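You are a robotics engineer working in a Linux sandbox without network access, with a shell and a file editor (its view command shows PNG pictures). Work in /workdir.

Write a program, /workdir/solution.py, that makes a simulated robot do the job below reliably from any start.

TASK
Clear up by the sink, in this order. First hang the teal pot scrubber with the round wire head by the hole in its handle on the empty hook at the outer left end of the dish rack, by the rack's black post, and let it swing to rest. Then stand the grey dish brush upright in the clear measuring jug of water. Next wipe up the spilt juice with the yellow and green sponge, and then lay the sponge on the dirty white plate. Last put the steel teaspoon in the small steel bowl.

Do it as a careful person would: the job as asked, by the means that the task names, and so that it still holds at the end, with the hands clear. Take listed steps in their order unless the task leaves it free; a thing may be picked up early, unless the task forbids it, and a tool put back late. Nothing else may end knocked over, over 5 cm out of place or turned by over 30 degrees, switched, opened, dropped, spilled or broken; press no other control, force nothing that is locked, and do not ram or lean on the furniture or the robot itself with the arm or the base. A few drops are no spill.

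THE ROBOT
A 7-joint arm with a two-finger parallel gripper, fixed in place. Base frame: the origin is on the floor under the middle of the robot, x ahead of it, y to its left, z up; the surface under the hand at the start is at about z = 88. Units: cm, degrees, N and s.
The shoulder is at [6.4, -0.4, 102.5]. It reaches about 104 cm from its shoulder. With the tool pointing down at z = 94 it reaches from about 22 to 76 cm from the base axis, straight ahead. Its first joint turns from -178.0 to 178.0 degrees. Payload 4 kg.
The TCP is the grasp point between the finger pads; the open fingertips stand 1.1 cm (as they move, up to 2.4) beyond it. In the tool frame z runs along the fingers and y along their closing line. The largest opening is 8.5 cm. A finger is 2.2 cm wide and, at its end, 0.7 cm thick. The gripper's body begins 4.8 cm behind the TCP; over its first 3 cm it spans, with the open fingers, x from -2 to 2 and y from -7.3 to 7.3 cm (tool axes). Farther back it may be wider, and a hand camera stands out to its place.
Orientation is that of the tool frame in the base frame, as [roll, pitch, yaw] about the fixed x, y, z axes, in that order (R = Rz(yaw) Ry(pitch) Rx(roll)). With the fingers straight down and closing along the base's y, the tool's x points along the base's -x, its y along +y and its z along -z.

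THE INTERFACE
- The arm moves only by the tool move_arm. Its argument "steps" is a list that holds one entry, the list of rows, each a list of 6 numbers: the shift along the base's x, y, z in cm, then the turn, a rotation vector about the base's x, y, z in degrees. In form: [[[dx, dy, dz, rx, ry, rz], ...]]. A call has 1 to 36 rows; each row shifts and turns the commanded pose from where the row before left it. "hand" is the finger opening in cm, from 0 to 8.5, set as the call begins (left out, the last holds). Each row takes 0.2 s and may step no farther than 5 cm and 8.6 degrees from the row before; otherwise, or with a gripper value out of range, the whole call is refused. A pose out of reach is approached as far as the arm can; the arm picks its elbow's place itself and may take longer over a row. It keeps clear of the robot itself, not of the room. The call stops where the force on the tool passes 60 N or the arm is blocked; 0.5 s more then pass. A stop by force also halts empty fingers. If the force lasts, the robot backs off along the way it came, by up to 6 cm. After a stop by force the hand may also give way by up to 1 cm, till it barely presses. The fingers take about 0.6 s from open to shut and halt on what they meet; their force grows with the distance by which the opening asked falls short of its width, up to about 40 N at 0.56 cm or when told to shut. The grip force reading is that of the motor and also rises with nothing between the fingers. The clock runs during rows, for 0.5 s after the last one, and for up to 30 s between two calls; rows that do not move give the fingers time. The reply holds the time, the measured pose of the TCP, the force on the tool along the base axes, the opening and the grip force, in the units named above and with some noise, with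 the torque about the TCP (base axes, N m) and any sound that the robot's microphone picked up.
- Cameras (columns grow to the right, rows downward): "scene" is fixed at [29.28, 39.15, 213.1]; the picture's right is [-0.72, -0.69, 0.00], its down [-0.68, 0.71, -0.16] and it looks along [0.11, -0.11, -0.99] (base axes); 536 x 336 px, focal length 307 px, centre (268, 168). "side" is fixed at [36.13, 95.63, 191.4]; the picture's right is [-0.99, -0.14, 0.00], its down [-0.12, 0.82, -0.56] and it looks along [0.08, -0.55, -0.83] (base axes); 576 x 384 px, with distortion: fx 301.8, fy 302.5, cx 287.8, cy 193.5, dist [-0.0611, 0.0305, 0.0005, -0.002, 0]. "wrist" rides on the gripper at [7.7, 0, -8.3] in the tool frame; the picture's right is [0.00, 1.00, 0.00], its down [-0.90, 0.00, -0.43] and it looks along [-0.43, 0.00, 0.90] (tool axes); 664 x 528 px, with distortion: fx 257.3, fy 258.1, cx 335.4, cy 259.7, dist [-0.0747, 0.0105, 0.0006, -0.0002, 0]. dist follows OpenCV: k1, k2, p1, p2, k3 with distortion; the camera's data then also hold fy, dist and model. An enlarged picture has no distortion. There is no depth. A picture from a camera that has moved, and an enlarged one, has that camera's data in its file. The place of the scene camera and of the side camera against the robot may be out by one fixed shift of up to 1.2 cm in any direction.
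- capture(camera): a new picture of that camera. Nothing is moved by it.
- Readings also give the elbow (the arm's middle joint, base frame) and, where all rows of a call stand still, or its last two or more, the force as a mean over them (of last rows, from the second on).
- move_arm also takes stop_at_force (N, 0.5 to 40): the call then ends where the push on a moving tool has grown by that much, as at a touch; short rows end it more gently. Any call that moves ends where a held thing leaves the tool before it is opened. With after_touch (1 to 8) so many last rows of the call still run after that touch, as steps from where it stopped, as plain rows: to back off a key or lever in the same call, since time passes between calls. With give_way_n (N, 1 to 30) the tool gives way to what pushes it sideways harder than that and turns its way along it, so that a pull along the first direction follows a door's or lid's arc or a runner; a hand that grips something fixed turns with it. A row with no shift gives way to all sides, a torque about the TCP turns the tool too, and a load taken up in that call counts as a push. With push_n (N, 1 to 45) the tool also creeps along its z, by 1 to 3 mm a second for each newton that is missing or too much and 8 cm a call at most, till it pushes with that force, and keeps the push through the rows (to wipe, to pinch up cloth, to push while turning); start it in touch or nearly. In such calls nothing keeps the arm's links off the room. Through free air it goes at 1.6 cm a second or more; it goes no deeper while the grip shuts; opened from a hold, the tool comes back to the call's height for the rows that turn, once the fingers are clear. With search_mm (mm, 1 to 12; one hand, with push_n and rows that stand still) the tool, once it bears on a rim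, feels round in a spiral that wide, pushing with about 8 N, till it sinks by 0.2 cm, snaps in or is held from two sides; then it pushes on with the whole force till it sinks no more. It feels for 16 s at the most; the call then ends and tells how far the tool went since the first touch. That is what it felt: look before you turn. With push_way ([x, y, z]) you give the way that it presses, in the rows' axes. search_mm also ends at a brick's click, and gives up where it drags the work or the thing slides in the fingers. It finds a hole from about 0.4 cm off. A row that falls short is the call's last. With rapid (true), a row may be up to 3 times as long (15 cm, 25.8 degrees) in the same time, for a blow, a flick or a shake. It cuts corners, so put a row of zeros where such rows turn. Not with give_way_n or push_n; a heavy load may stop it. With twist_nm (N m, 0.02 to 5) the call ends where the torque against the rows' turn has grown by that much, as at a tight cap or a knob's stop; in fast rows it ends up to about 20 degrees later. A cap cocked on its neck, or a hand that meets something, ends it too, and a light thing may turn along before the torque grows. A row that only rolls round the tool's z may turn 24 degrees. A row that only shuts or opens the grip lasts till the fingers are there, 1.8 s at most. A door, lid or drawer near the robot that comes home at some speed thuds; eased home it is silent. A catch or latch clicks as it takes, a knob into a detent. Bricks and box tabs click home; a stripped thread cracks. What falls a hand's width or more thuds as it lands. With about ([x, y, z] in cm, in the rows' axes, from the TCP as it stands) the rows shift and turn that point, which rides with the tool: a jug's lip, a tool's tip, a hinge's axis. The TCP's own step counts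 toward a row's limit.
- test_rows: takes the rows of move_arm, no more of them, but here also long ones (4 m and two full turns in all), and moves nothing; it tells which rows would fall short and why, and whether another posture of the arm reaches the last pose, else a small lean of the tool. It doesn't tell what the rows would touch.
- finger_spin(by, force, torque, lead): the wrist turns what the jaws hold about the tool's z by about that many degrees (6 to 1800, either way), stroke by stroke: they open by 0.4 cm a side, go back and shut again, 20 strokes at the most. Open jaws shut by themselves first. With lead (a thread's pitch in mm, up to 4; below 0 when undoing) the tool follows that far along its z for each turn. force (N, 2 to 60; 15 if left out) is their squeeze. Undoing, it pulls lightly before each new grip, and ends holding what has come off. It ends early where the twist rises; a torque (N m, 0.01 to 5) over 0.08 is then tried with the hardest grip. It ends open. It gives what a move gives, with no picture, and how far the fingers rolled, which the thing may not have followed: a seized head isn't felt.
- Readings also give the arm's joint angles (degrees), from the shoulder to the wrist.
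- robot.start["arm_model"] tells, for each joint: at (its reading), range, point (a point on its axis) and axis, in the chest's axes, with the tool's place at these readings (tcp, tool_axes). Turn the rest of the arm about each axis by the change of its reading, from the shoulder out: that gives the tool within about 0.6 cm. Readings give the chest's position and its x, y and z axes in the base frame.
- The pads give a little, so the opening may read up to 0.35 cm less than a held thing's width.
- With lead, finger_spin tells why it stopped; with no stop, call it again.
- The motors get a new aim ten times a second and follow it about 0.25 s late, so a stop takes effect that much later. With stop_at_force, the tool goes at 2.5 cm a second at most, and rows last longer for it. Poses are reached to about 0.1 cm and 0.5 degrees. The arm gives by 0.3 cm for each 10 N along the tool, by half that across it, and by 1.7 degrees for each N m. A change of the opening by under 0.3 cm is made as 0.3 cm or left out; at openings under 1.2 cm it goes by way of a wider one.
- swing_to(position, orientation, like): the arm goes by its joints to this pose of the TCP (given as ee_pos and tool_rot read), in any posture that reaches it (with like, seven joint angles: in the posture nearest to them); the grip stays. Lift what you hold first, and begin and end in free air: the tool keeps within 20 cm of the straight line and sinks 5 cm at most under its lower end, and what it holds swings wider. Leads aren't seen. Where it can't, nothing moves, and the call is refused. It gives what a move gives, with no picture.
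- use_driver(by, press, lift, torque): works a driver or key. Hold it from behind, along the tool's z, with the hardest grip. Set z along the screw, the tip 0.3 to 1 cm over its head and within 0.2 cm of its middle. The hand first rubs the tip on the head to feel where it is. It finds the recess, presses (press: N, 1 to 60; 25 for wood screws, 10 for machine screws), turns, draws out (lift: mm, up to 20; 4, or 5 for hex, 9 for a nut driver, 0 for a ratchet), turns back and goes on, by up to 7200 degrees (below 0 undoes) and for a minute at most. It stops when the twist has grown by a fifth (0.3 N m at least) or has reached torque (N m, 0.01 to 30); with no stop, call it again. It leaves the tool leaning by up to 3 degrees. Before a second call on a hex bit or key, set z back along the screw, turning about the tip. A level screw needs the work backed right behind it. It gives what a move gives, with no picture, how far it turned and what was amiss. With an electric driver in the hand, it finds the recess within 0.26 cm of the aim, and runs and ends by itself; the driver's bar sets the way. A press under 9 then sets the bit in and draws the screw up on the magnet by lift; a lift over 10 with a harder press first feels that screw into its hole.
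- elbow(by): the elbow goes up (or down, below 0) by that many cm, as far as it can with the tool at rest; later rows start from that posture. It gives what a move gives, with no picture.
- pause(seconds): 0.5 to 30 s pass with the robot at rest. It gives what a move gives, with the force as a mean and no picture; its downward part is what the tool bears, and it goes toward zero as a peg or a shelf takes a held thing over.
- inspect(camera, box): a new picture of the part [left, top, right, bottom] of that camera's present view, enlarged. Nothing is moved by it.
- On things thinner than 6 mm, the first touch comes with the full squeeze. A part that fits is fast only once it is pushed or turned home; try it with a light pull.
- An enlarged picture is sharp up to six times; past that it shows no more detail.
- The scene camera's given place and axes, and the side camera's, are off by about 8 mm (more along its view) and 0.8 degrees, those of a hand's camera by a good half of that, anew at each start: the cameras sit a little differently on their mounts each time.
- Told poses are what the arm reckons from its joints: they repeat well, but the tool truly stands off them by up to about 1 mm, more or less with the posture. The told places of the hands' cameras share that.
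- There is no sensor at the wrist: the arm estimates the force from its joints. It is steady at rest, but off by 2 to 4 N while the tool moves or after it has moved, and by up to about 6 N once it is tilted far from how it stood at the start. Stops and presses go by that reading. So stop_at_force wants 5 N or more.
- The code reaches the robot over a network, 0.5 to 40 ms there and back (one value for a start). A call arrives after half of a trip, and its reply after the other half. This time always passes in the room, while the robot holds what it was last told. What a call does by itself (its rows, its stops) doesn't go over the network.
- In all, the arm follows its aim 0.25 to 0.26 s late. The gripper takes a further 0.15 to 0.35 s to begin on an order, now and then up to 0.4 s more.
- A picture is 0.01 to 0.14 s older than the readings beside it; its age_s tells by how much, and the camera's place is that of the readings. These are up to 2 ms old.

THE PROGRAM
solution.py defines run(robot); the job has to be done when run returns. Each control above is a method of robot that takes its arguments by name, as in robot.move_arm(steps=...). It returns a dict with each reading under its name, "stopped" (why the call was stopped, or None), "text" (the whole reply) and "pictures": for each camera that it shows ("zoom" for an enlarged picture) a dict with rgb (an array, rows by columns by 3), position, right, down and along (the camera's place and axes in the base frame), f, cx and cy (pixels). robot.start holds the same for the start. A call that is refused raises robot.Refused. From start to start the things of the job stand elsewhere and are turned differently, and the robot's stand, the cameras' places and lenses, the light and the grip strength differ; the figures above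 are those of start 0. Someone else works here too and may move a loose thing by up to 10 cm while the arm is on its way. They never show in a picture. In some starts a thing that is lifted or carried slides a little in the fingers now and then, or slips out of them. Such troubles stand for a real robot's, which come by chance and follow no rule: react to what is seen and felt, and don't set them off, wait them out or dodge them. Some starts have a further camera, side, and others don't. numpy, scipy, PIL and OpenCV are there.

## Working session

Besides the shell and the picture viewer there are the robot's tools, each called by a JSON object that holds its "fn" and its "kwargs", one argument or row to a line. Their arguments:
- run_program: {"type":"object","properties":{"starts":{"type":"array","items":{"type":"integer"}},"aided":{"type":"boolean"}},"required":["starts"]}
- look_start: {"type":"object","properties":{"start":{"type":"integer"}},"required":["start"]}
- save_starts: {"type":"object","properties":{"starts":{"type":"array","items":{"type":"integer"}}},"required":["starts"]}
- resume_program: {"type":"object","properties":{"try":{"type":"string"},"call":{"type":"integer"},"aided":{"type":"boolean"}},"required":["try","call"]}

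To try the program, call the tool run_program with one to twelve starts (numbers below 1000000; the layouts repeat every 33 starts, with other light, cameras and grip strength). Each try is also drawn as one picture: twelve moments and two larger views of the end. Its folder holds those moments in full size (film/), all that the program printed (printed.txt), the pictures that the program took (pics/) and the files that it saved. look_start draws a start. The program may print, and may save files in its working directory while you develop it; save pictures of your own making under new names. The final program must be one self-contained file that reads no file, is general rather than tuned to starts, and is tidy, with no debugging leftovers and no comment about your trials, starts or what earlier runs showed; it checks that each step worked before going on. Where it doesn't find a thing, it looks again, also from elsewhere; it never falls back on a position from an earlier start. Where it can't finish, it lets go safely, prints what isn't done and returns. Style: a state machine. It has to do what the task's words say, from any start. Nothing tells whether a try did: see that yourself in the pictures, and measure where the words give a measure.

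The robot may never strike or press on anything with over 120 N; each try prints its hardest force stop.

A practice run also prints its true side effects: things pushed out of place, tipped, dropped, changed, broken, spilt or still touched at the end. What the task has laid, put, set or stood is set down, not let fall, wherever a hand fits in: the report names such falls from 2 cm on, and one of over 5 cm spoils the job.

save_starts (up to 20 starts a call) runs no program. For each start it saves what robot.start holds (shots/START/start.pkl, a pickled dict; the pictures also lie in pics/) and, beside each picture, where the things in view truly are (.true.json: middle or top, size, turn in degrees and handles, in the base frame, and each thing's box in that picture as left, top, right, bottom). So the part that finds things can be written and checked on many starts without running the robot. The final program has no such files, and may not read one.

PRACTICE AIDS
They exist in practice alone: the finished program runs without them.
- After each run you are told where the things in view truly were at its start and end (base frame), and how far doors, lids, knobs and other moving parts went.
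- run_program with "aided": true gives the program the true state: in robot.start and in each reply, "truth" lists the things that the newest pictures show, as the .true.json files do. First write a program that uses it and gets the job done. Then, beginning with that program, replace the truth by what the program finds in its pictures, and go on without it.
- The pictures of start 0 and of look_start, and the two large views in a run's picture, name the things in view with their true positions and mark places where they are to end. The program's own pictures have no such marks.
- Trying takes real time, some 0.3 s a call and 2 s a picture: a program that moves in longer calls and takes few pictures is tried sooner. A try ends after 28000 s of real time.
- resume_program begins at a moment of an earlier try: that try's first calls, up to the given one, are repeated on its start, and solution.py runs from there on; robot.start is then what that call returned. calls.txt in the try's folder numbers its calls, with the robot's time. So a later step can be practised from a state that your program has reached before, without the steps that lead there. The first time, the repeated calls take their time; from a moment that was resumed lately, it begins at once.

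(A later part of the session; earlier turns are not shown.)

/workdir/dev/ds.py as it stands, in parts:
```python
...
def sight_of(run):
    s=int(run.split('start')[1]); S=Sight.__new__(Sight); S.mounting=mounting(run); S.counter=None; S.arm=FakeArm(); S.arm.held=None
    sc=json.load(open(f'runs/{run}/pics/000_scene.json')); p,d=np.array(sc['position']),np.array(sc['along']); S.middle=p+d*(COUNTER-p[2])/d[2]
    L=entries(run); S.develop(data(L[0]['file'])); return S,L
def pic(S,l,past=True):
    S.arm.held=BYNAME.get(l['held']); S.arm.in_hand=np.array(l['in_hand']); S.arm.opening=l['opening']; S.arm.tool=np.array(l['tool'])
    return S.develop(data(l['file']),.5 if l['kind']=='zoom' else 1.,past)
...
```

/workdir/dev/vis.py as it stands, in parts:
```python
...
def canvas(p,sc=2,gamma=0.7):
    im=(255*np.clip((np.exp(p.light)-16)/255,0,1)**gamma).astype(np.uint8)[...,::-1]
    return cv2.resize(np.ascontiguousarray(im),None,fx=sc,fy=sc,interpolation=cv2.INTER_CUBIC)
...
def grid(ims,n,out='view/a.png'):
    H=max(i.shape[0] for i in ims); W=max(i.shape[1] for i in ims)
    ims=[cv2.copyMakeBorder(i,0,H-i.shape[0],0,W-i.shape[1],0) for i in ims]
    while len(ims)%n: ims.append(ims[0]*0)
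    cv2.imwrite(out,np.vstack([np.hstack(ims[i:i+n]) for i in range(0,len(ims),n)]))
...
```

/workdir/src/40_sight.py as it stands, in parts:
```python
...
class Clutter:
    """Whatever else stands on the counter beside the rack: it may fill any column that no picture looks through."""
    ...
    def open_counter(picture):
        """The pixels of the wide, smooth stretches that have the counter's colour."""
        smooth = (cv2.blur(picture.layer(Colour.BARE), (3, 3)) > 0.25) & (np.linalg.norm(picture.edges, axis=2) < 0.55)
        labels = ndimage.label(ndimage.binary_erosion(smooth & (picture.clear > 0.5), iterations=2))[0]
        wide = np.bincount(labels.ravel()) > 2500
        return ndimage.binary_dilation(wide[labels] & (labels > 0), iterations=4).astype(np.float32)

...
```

View /workdir/view/a.png

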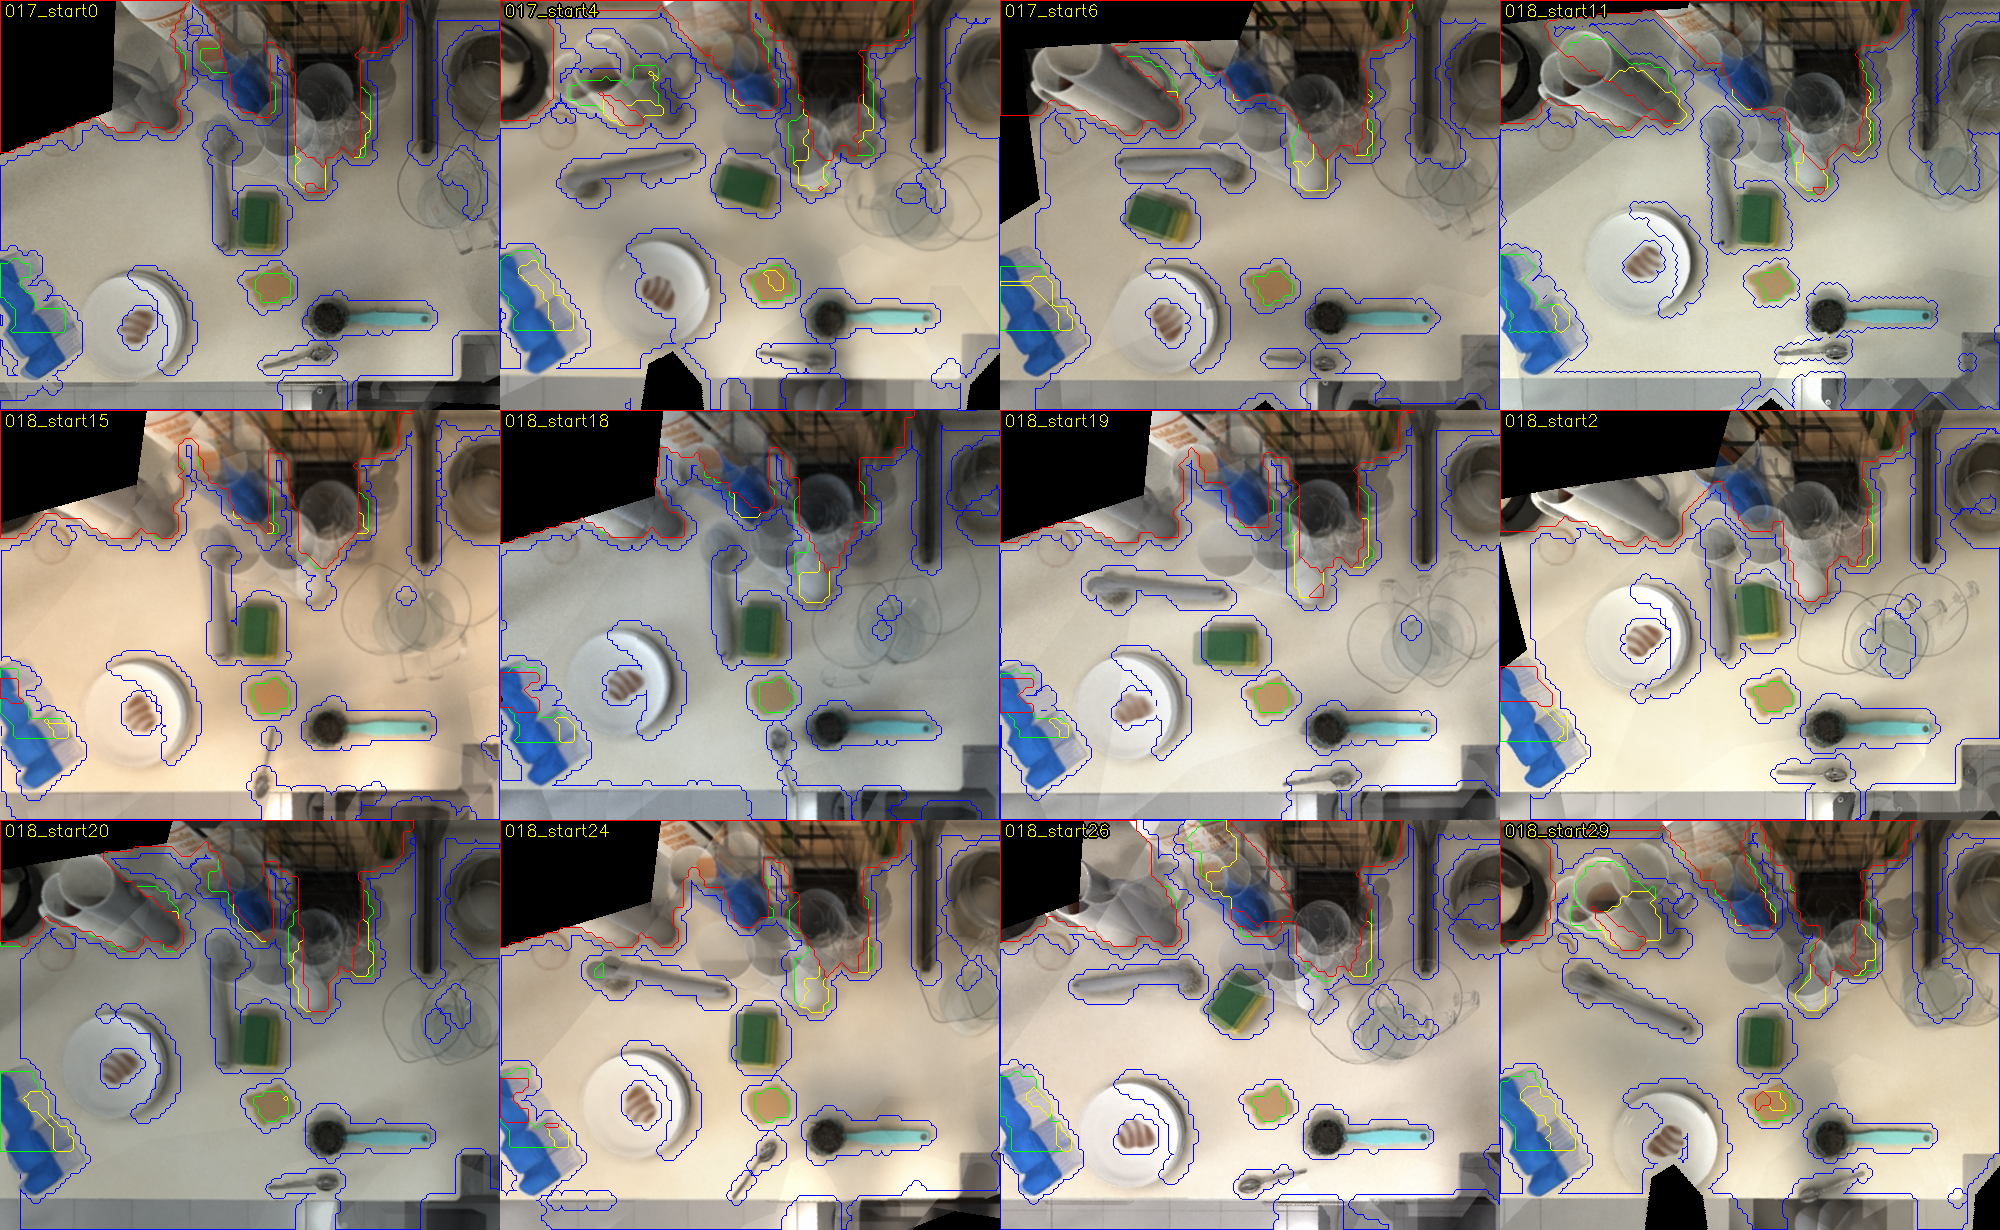

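```bash
cd /workdir/dev; cat > t16.py <<'E'
from ds import *
ims=[]
for run,i in (('018_start15',0),('018_start15',1),('018_start26',1),('017_start4',0),('018_start29',0)):
    S,L=sight_of(run); p=pic(S,L[i]); m=Clutter.open_counter(p)
    a=canvas(p,1,1)[:300]; cv2.drawContours(a,cv2.findContours(m[:300].astype(np.uint8),cv2.RETR_LIST,cv2.CHAIN_APPROX_NONE)[0],-1,(255,0,0),1)
    w=cv2.GaussianBlur(p.tone[...,1],(0,0),1.5)[:300]; b=cv2.applyColorMap(np.clip(128+w*128/.15,0,255).astype(np.uint8),cv2.COLORMAP_JET)
    e=np.clip(np.linalg.norm(p.edges,axis=2)[:300]*255,0,255).astype(np.uint8); ims+=[a,b,cv2.applyColorMap(e,cv2.COLORMAP_JET)]
grid(ims,3)
E
python t16.py
```

```text
(no output)
```

View /workdir/view/a.png

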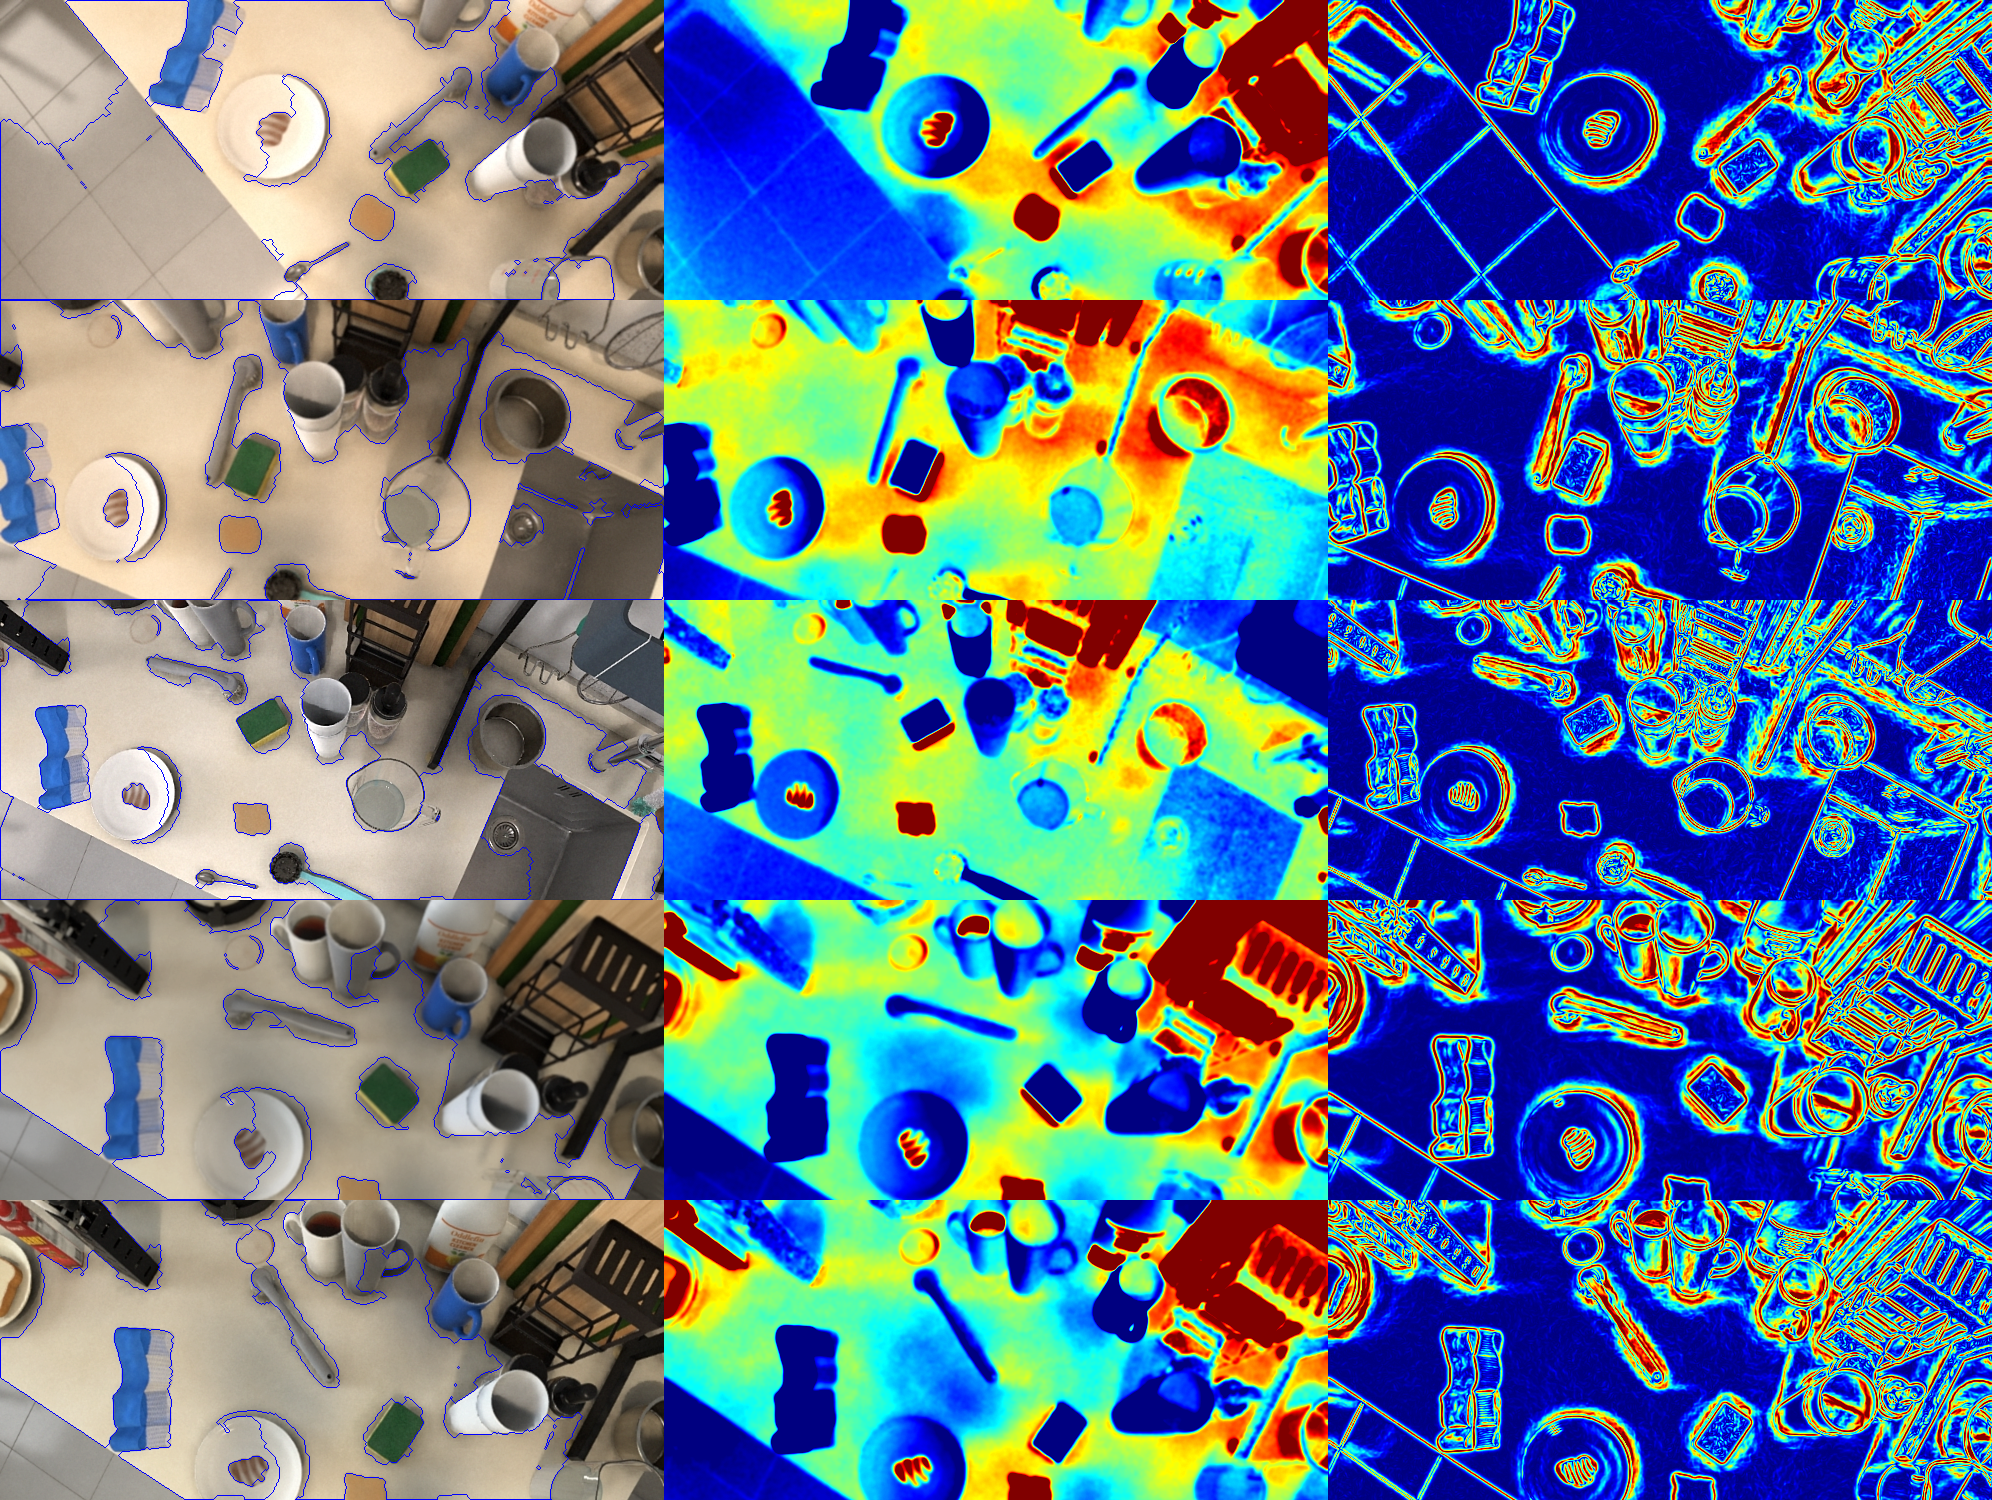

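```bash
cd /workdir; wc -l src/* dev/*.py; cat src/10_geometry.py src/20_arm.py
```

```text
   110 src/10_geometry.py
   338 src/20_arm.py
   177 src/30_things.py
   227 src/35_pictures.py
    58 src/38_looks.py
   137 src/40_sight.py
   459 src/50_job.py
    37 dev/calib.py
     9 dev/dbg2.py
    12 dev/dbg3.py
     9 dev/dbg_path.py
    65 dev/ds.py
     0 dev/ds_patch.py
    11 dev/exp1.py
    26 dev/exp2.py
    14 dev/exp3.py
    21 dev/exp_common.py
    61 dev/fake.py
    11 dev/fing.py
    24 dev/fing2.py
    24 dev/fing3.py
    25 dev/geo.py
    70 dev/lib0.py
    66 dev/mech.py
    67 dev/mech2.py
    11 dev/mont.py
    29 dev/room.py
    12 dev/show.py
    16 dev/survey_run.py
     9 dev/t1.py
    21 dev/t10.py
    13 dev/t11.py
    11 dev/t12.py
     8 dev/t13.py
     8 dev/t14.py
    13 dev/t15.py
     8 dev/t16.py
    24 dev/t2.py
    13 dev/t3.py
     5 dev/t4.py
    17 dev/t5.py
     9 dev/t6.py
    18 dev/t7.py
     8 dev/t8.py
     7 dev/t9.py
    29 dev/truth_run.py
    70 dev/truth_sight.py
    26 dev/vis.py
  2443 total
import itertools
from dataclasses import dataclass, replace
from enum import Enum, auto
from functools import cached_property

import cv2
import numpy as np
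from numpy.lib.stride_tricks import sliding_window_view
from scipy import ndimage
from scipy.spatial.transform import Rotation

COUNTER = 88.0
X, Y, Z = np.eye(3)


class Trouble(Exception):
    """A step did not work; the state machine decides how to go on."""


# ---------------------------------------------------------------- geometry

def unit(v):
    v = np.asarray(v, float)
    return v / np.maximum(np.linalg.norm(v, axis=-1, keepdims=True), 1e-9)


def pose(position=(0, 0, 0), axes=np.eye(3)):
    frame = np.eye(4)
    frame[:3, :3], frame[:3, 3] = axes, position
    return frame


def turn(axis, degrees):
    return pose(axes=Rotation.from_rotvec(np.asarray(axis, float) * degrees, degrees=True).as_matrix())


def shift(x=0.0, y=0.0, z=0.0):
    return pose((x, y, z))


def inverse(frame):
    return np.linalg.inv(frame)


def carry(frame, points):
    """The points of a frame (or of a stack of frames) in the outer axes."""
    points = np.asarray(points, float)
    if points.ndim == 1:
        return frame[..., :3, :3] @ points + frame[..., :3, 3]
    return points @ np.swapaxes(frame[..., :3, :3], -1, -2) + frame[..., None, :3, 3]


def heading(v):
    return float(np.degrees(np.arctan2(v[1], v[0])))


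def wrap(degrees):
    return (degrees + 180) % 360 - 180


def between(a, b, share):
    """The frame so far along the straight way from a to b."""
    swing = Rotation.from_matrix(b[:3, :3] @ a[:3, :3].T).as_rotvec()
    return pose(a[:3, 3] + share * (b[:3, 3] - a[:3, 3]),
                Rotation.from_rotvec(share * swing).as_matrix() @ a[:3, :3])


def apart(a, b):
    """Distance (cm) and angle (degrees) between two frames."""
    angle = Rotation.from_matrix(b[:3, :3] @ a[:3, :3].T).magnitude()
    return float(np.linalg.norm(b[:3, 3] - a[:3, 3])), float(np.degrees(angle))


def along(corners, step, weights=1.0):
    """The corners of a polyline, with points between them at most a step apart."""
    corners = np.asarray(corners, float)
    pieces = [np.linspace(a, b, int(np.linalg.norm((b - a) * weights) / step) + 1, endpoint=False)
              for a, b in zip(corners, corners[1:])]
    return np.vstack([*pieces, corners[-1]])


def circle(radius, z=0.0, count=60, x=0.0):
    angle = np.arange(count) * 2 * np.pi / count
    return np.column_stack([x + radius * np.cos(angle), radius * np.sin(angle), np.full(count, z)])


def lattice(*ranges):
    return np.array(list(itertools.product(*ranges)), float)


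def moves(rows):
    """A stack of frames from rows of a shift and a rotation vector."""
    frames = np.tile(np.eye(4), (len(rows), 1, 1))
    frames[:, :3, 3], frames[:, :3, :3] = rows[:, :3], Rotation.from_rotvec(rows[:, 3:], degrees=True).as_matrix()
    return frames


def refine(score, frame, spread, pivot=(0, 0, 0), count=120, rounds=10):
    """The best frame near this one and its score, found by narrowing a cloud of moves about a pivot."""
    random, middle, scatter = np.random.default_rng(0), np.zeros(6), np.diag(spread)
    best, most = frame, -np.inf
    for _ in range(rounds):
        rows = np.vstack([middle, middle + random.normal(size=(count, len(scatter))) @ scatter])
        frames = frame @ pose(pivot) @ moves(rows) @ inverse(pose(pivot))
        scores = score(frames)
        good = np.argsort(-scores)[:12]
        if scores[good[0]] > most:
            best, most = frames[good[0]], float(scores[good[0]])
        middle, scatter = rows[good].mean(axis=0), (rows[good] - middle) / np.sqrt(len(good))
    return best, most
# ---------------------------------------------------------------- the arm and its surroundings

DOWN = pose(axes=np.diag([1.0, -1.0, -1.0]))
CAMERA = pose((7.7, 0, -8.3), np.column_stack([(0, 1, 0), (-0.9028, 0, -0.4301), (-0.4301, 0, 0.9028)]))
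WIDE_OPEN = 8.5
PAD_BALLS = 6
LEVER = np.array([2, 2, 1.5, 1.5, 0.8, 1.0, 0.4])


def fingertip(opening):
    """How far the fingertips stand beyond the TCP at this opening."""
    return min(2.4, np.sqrt(5.715 ** 2 - (opening / 2 - 0.49) ** 2) - 3.2)


def pad_corners(opening):
    return lattice((-1.1, 1.1), (-opening / 2 - 0.7, opening / 2 + 0.7), (fingertip(opening),))


def hand_balls(opening):
    """Balls (x, y, z, radius) in the tool frame that cover the hand; the pads come first."""
    half, tip = opening / 2, fingertip(opening)
    paired = [(0.5, half + 0.4, tip - 0.7, 0.7), (-0.5, half + 0.4, tip - 0.7, 0.7),
              (0, half + 0.6, tip - 2.4, 1.2), (0, half + 1.5, tip - 4.8, 1.7),
              (0, 4.4 + 0.12 * opening, -6.8, 2.0), (5.3, 2.6, -16, 2.6)]
    single = [(0, 0, -7.5, 3.4), (0, 0, -11.5, 4.2), (0, 0, -16, 4.3), (0, 0, -21, 4.3), (0, 0, -26, 5.5),
              (0, 0, -31, 6.5), (8.2, 0, -9.4, 2.2), (5, 0, -9.5, 1.8)]
    return np.array([(x, side * y, z, r) for x, y, z, r in paired for side in (1, -1)] + single)


class Kinematics:
    """The arm's joints, in radians; every method takes a stack of postures or poses."""

    def __init__(self, start):
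        model = start["arm_model"]
        chest = pose(start["chest position"], np.array(start["chest axes"]).T)
        self.zero = np.radians(model["at"])
        self.low, self.high = (np.radians(model["range"]) + np.radians([5, -5])).T
        self.points = carry(chest, model["point"])
        self.axes = unit(np.array(model["axis"]) @ chest[:3, :3].T)
        self.tool = tool_pose(start)
        self.shoulder = self.points[1]
        self.upper, self.fore, self.hand = np.linalg.norm(
            np.diff([*self.points[[1, 3, 5]], self.tool[:3, 3]], axis=0), axis=1)

    def forward(self, postures):
        """The tool's frames, and a point and the axis of each joint."""
        count = len(postures)
        moved = np.tile(np.eye(4), (count, 1, 1))
        points, axes = np.empty((2, count, 7, 3))
        for joint, (point, axis) in enumerate(zip(self.points, self.axes)):
            points[:, joint], axes[:, joint] = carry(moved, point), moved[:, :3, :3] @ axis
            angle = (postures[:, joint] - self.zero[joint])[:, None, None]
            cross = np.cross(np.eye(3), axis)
            step = np.tile(np.eye(4), (count, 1, 1))
            step[:, :3, :3] += np.sin(angle) * cross + (1 - np.cos(angle)) * (cross @ cross)
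            step[:, :3, 3] = point - step[:, :3, :3] @ point
            moved = moved @ step
        return moved @ self.tool, points, axes

    def track(self, frames, postures, rounds=25):
        """The postures near the given ones that reach the frames, and which of them do."""
        for _ in range(rounds):
            tools, points, axes = self.forward(postures)
            swing = Rotation.from_matrix(frames[:, :3, :3] @ np.swapaxes(tools[:, :3, :3], 1, 2)).as_rotvec()
            miss = np.hstack([(frames[:, :3, 3] - tools[:, :3, 3]) / 30, swing])
            reached = np.abs(miss).max(axis=1) < 2e-3
            if reached.all():
                break
            rates = np.concatenate([np.cross(axes, tools[:, None, :3, 3] - points) / 30, axes], axis=2)
            pull = np.linalg.solve(np.swapaxes(rates, 1, 2) @ rates + 1e-3 * np.eye(6), miss[..., None])
            step = (rates @ pull)[..., 0]
            step /= np.maximum(1, np.abs(step).max(axis=1, keepdims=True) / 0.3)
            postures = np.clip(postures + step, self.low, self.high)
        return postures, reached

    def solve(self, frames, bend):
        """Postures with the elbow up and the wrist bent to the given side (1 or -1)."""
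        reach = frames[:, :3, 3] - self.hand * frames[:, :3, 2] - self.shoulder
        span = np.clip(np.linalg.norm(reach, axis=1), 25, self.upper + self.fore - 0.2)
        postures = np.zeros((len(frames), 7))
        postures[:, 0] = np.arctan2(reach[:, 1], reach[:, 0])
        postures[:, 1] = (np.arctan2(np.hypot(reach[:, 0], reach[:, 1]), reach[:, 2])
                          - np.arccos((self.upper ** 2 + span ** 2 - self.fore ** 2) / (2 * self.upper * span)))
        postures[:, 3] = np.arccos((span ** 2 - self.upper ** 2 - self.fore ** 2) / (2 * self.upper * self.fore))

        def angle(axis, a, b):
            return np.arctan2(np.sum(axis * np.cross(a, b), axis=1), np.sum(a * b, axis=1))

        tools, _, axes = self.forward(postures)
        hinge = bend * unit(np.cross(tools[:, :3, 2], frames[:, :3, 2]))
        postures[:, 4] = angle(axes[:, 4], axes[:, 5], hinge)
        postures[:, 5] = angle(hinge, tools[:, :3, 2], frames[:, :3, 2])
        tools, _, axes = self.forward(postures)
        postures[:, 6] = angle(axes[:, 6], tools[:, :3, 0], frames[:, :3, 0])
        return self.track(frames, np.clip(postures, self.low, self.high))


@dataclass
class Block:
    """An upright prism with rounded corners, or only its wall."""
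    frame: np.ndarray
    half: tuple
    radius: float
    bottom: float
    top: float
    hollow: bool = False

    def gap(self, points):
        local = (points[..., :2] - self.frame[:2, 3]) @ self.frame[:2, :2]
        side = np.linalg.norm(np.maximum(np.abs(local) - self.half, 0), axis=-1) - self.radius
        if self.hollow:
            side = np.abs(side)
        level = np.maximum(self.bottom - points[..., 2], points[..., 2] - self.top)
        return np.hypot(np.maximum(side, 0), np.maximum(level, 0))


def box(frame, xs, ys, zs):
    middle = frame @ shift(np.mean(xs), np.mean(ys))
    return Block(middle, (np.ptp(xs) / 2, np.ptp(ys) / 2), 0.0, *zs)


@dataclass
class Balls:
    balls: np.ndarray

    def gap(self, points):
        return (np.linalg.norm(points[..., None, :] - self.balls[:, :3], axis=-1) - self.balls[:, 3]).min(axis=-1)


@dataclass
class Several:
    parts: tuple

    def gap(self, points):
        return np.min([part.gap(points) for part in self.parts], axis=0)


class Planner:
    """Finds postures and paths that keep the arm, and what it holds, off the obstacles."""

    def __init__(self, kinematics):
        self.kinematics = kinematics
        self.obstacles = {"counter": box(pose(), (-300, 300), (-300, 300), (0, COUNTER)),
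                          "mast": Block(shift(-3, 18), (0, 0), 3.0, 0, 150),
                          "mast head": Block(shift(0, 17), (5, 5), 2.0, 150, 160)}
        self.random = np.random.default_rng(0)

    def clearance(self, postures, opening, load=(), touching=()):
        """The least gap of each posture. Pads and load may come up to what is named in touching."""
        tools, joints, _ = self.kinematics.forward(postures)
        balls = np.vstack([np.reshape(load, (-1, 4)), hand_balls(opening)])
        points = carry(tools, balls[:, :3])
        shoulder, elbow, wrist = joints[:, 1:2], joints[:, 3:4], joints[:, 5:6]
        share = np.clip(np.sum((points - shoulder) * (elbow - shoulder), axis=2) / self.kinematics.upper ** 2, 0, 1)
        own = np.linalg.norm(points - shoulder - share[..., None] * (elbow - shoulder), axis=2) - 6.5
        column = Block(pose(self.kinematics.points[0]), (0, 0), 6.0, 0, self.kinematics.shoulder[2])
        least = (np.minimum(own, column.gap(points)) - balls[:, 3]).min(axis=1)
        links = [elbow + t * (wrist - elbow) for t in (0, 0.3, 0.55, 0.8)] + [shoulder + 0.7 * (elbow - shoulder)]
        points = np.concatenate([points, *links], axis=1)
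        radii = np.r_[balls[:, 3], 7.5, 5.5, 4.8, 5.5, 6.0]
        for name, obstacle in self.obstacles.items():
            first = len(load) + PAD_BALLS if name in touching else 0
            least = np.minimum(least, (obstacle.gap(points[:, first:]) - radii[first:]).min(axis=1))
        return least

    def rate(self, ways, near, opening, load=(), touching=()):
        """The first posture and the cost of each way (a row of tool frames); infinite where it is barred."""
        ways = np.asarray(ways)
        firsts, costs = np.zeros((len(ways), 7)), np.full(len(ways), np.inf)
        for bend in (1, -1):
            first, able = self.kinematics.solve(ways[:, 0], bend)
            alive = np.flatnonzero(able)
            postures, gap, cost = first[alive], np.inf, 0.25 * np.abs(first[alive] - near).max(axis=1)
            for step in range(ways.shape[1]):
                if not len(alive):
                    break
                onward, able = self.kinematics.track(ways[alive, step], postures, 12)
                cost += np.maximum(np.abs(onward - postures).max(axis=1) - 0.9, 0) + self.strain(onward) / 2
                gap = np.minimum(gap, self.clearance(onward, opening, load, touching))
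                able &= gap > -0.4
                alive, postures, gap, cost = alive[able], onward[able], gap[able], cost[able]
            cost = cost + 0.15 * np.maximum(3.5 - gap, 0) ** 2
            better = cost < costs[alive]
            firsts[alive[better]], costs[alive[better]] = first[alive[better]], cost[better]
        return firsts, costs

    def strain(self, postures):
        """A cost for nearness to the joints' ends and for an elbow that is swung aside."""
        slack = np.minimum(postures - self.kinematics.low, self.kinematics.high - postures)
        return np.sum(np.maximum(1 - slack / 0.2, 0) ** 2, axis=1) + 0.3 * postures[:, 2] ** 2

    def path(self, start, goal, opening, load):
        """Postures that lead from start to goal, with as wide a margin as can be found."""
        ends = np.array([start, goal])
        at_ends = self.clearance(ends, opening, load) - 0.4

        def advance(a, b):
            """The postures from a toward b, as far as they keep the margin, and whether that is all the way."""
            postures = np.linspace(a, b, int(np.abs(b - a).max() / 0.04) + 2)[1:]
            away = np.maximum(np.linalg.norm((postures[:, None] - ends) * LEVER, axis=2) - 0.1, 0)
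            good = self.clearance(postures, opening, load) >= np.minimum(margin, (at_ends + margin * away).min(axis=1))
            return postures[np.logical_and.accumulate(good)], good.all()

        for margin, count in ((3.0, 200), (2.0, 400), (1.0, 800)):
            if advance(start, goal)[1]:
                return [goal]
            rough = self.grow(ends, self.scatter(ends, count // 2), advance)
            if rough is not None:
                for _ in range(3):
                    rough, smooth = along(rough, 0.15, LEVER)[::-1], []
                    while len(rough) > 1:
                        smooth.append(rough[0])
                        rough = rough[next(i for i in range(len(rough) - 1, 0, -1)
                                           if i == 1 or advance(rough[0], rough[i])[1]):]
                    rough = [*smooth, rough[0]]
                return rough[-2::-1]
        raise Trouble("no clear path")

    def scatter(self, ends, count):
        """Random postures: with the tool drawn back from either end, and between such."""
        tools, random = self.kinematics.forward(ends)[0], self.random
        frames = [shift(*random.normal(0, 6, 3)) @ backed(tools[i % 2], *random.uniform(0, 20, 2))
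                  @ turn(random.normal(size=3), 15) for i in range(count)]
        near = self.kinematics.track(np.array(frames), np.tile(ends, (count // 2, 1)), 10)[0]
        a, b = near[random.integers(count, size=(2, count))]
        spread = random.uniform(0.1, 1, (count, 1)) * (0.7, 0.35, 0.15, 0.6, 0.5, 0.5, 0.6)
        mixed = a + random.random((count, 1)) * (b - a) + random.normal(0, spread)
        return random.permutation(np.vstack([near, np.clip(mixed, self.kinematics.low, self.kinematics.high)]))

    @staticmethod
    def grow(ends, aims, advance):
        """Grows a tree of postures from each end toward the aims, and returns a route once they meet."""
        trees = [[[end]] for end in ends]
        for count, aim in enumerate(aims):
            routes = {}
            for side in (count % 2, 1 - count % 2):
                tips = np.array([route[-1] for route in trees[side]])
                route = trees[side][int(np.argmin(np.linalg.norm((tips - aim) * LEVER, axis=1)))]
                postures, whole = advance(route[-1], aim)
                if not len(postures):
                    break
                aim = postures[-1 if whole else len(postures) * 2 // 3]
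                routes[side] = route + [aim]
                trees[side].append(routes[side])
            else:
                if whole:
                    return routes[0] + routes[1][-2::-1]
        return None


def backed(frames, distance, rise=0.0):
    """Tool frames drawn back along the fingers, and raised."""
    return shift(z=rise) @ frames @ shift(z=-distance)


def tool_pose(reading):
    return pose(reading["ee_pos"], Rotation.from_euler("xyz", reading["tool_rot"], degrees=True).as_matrix())




class Arm:
    """Moves the real arm, keeps its latest readings and knows what it holds."""

    def __init__(self, robot):
        self.robot, self.reading = robot, robot.start
        self.kinematics = Kinematics(robot.start)
        self.planner = Planner(self.kinematics)
        self.held, self.in_hand, self.lost_at = None, pose(), None

    @property
    def tool(self):
        return tool_pose(self.reading)

    @property
    def posture(self):
        return np.radians(self.reading["joint angles"])

    @property
    def opening(self):
        return float(np.clip(self.reading["grip_width"], 0, WIDE_OPEN))

    @property
    def load(self):
        return self.held.balls_in(self.in_hand) if self.held else ()

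    def note(self, reading):
        """Keeps a reply, and tells whether the move was stopped."""
        self.reading = reading
        if self.held and not self.held.fits(self.opening):
            name, self.held = self.held.name, None
            self.lost_at = shift(*(self.tool @ self.in_hand)[:2, 3], COUNTER)
            raise Trouble(f"the {name} slipped out of the fingers")
        return bool(reading["stopped"])

    def pause(self, seconds):
        self.note(self.robot.pause(seconds=seconds))

    def fingers(self, opening):
        self.note(self.robot.move_arm(steps=[[[0.0] * 6]], hand=float(opening)))

    def glide(self, *frames, step=2.5, **options):
        """Goes on straight lines through the frames, and tells whether it was stopped on the way."""
        rows, last = [], self.tool
        for frame in frames:
            distance, angle = apart(last, frame)
            count = int(max(distance / step, angle / (2 * step))) + 1
            swing = Rotation.from_matrix(frame[:3, :3] @ last[:3, :3].T).as_rotvec(degrees=True)
            rows += [(np.r_[frame[:3, 3] - last[:3, 3], swing] / count).tolist()] * count
            last = frame
        return any(self.note(self.robot.move_arm(steps=[rows[first:first + 36]], **options))
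                   for first in range(0, len(rows), 36))

    def go(self, *frames, **options):
        """Glides where nothing is to be touched."""
        if self.glide(*frames, **options):
            raise Trouble(f"the arm was stopped: {self.reading['stopped']}")
        if apart(self.tool, frames[-1])[0] > 1.0:
            raise Trouble("the arm fell short of its goal")

    def travel(self, goal):
        """Goes to a posture by a path that clears all known obstacles."""
        for corner in self.planner.path(self.posture, goal, self.opening, self.load):
            start = self.posture
            pieces = int(np.abs(corner - start).max() / np.radians(45)) + 1
            for posture in np.linspace(start, corner, pieces + 1)[1:]:
                self.swing(posture)

    def swing(self, posture):
        frames = self.kinematics.forward(np.linspace(self.posture, posture, 7)[1:])[0]
        try:
            stopped = self.note(self.robot.swing_to(
                position=frames[-1, :3, 3].tolist(), like=np.degrees(posture).tolist(),
                orientation=Rotation.from_matrix(frames[-1, :3, :3]).as_euler("xyz", degrees=True).tolist()))
        except self.robot.Refused:
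            stopped = self.glide(*frames)
        if stopped:
            raise Trouble(f"the arm was stopped: {self.reading['stopped']}")
```

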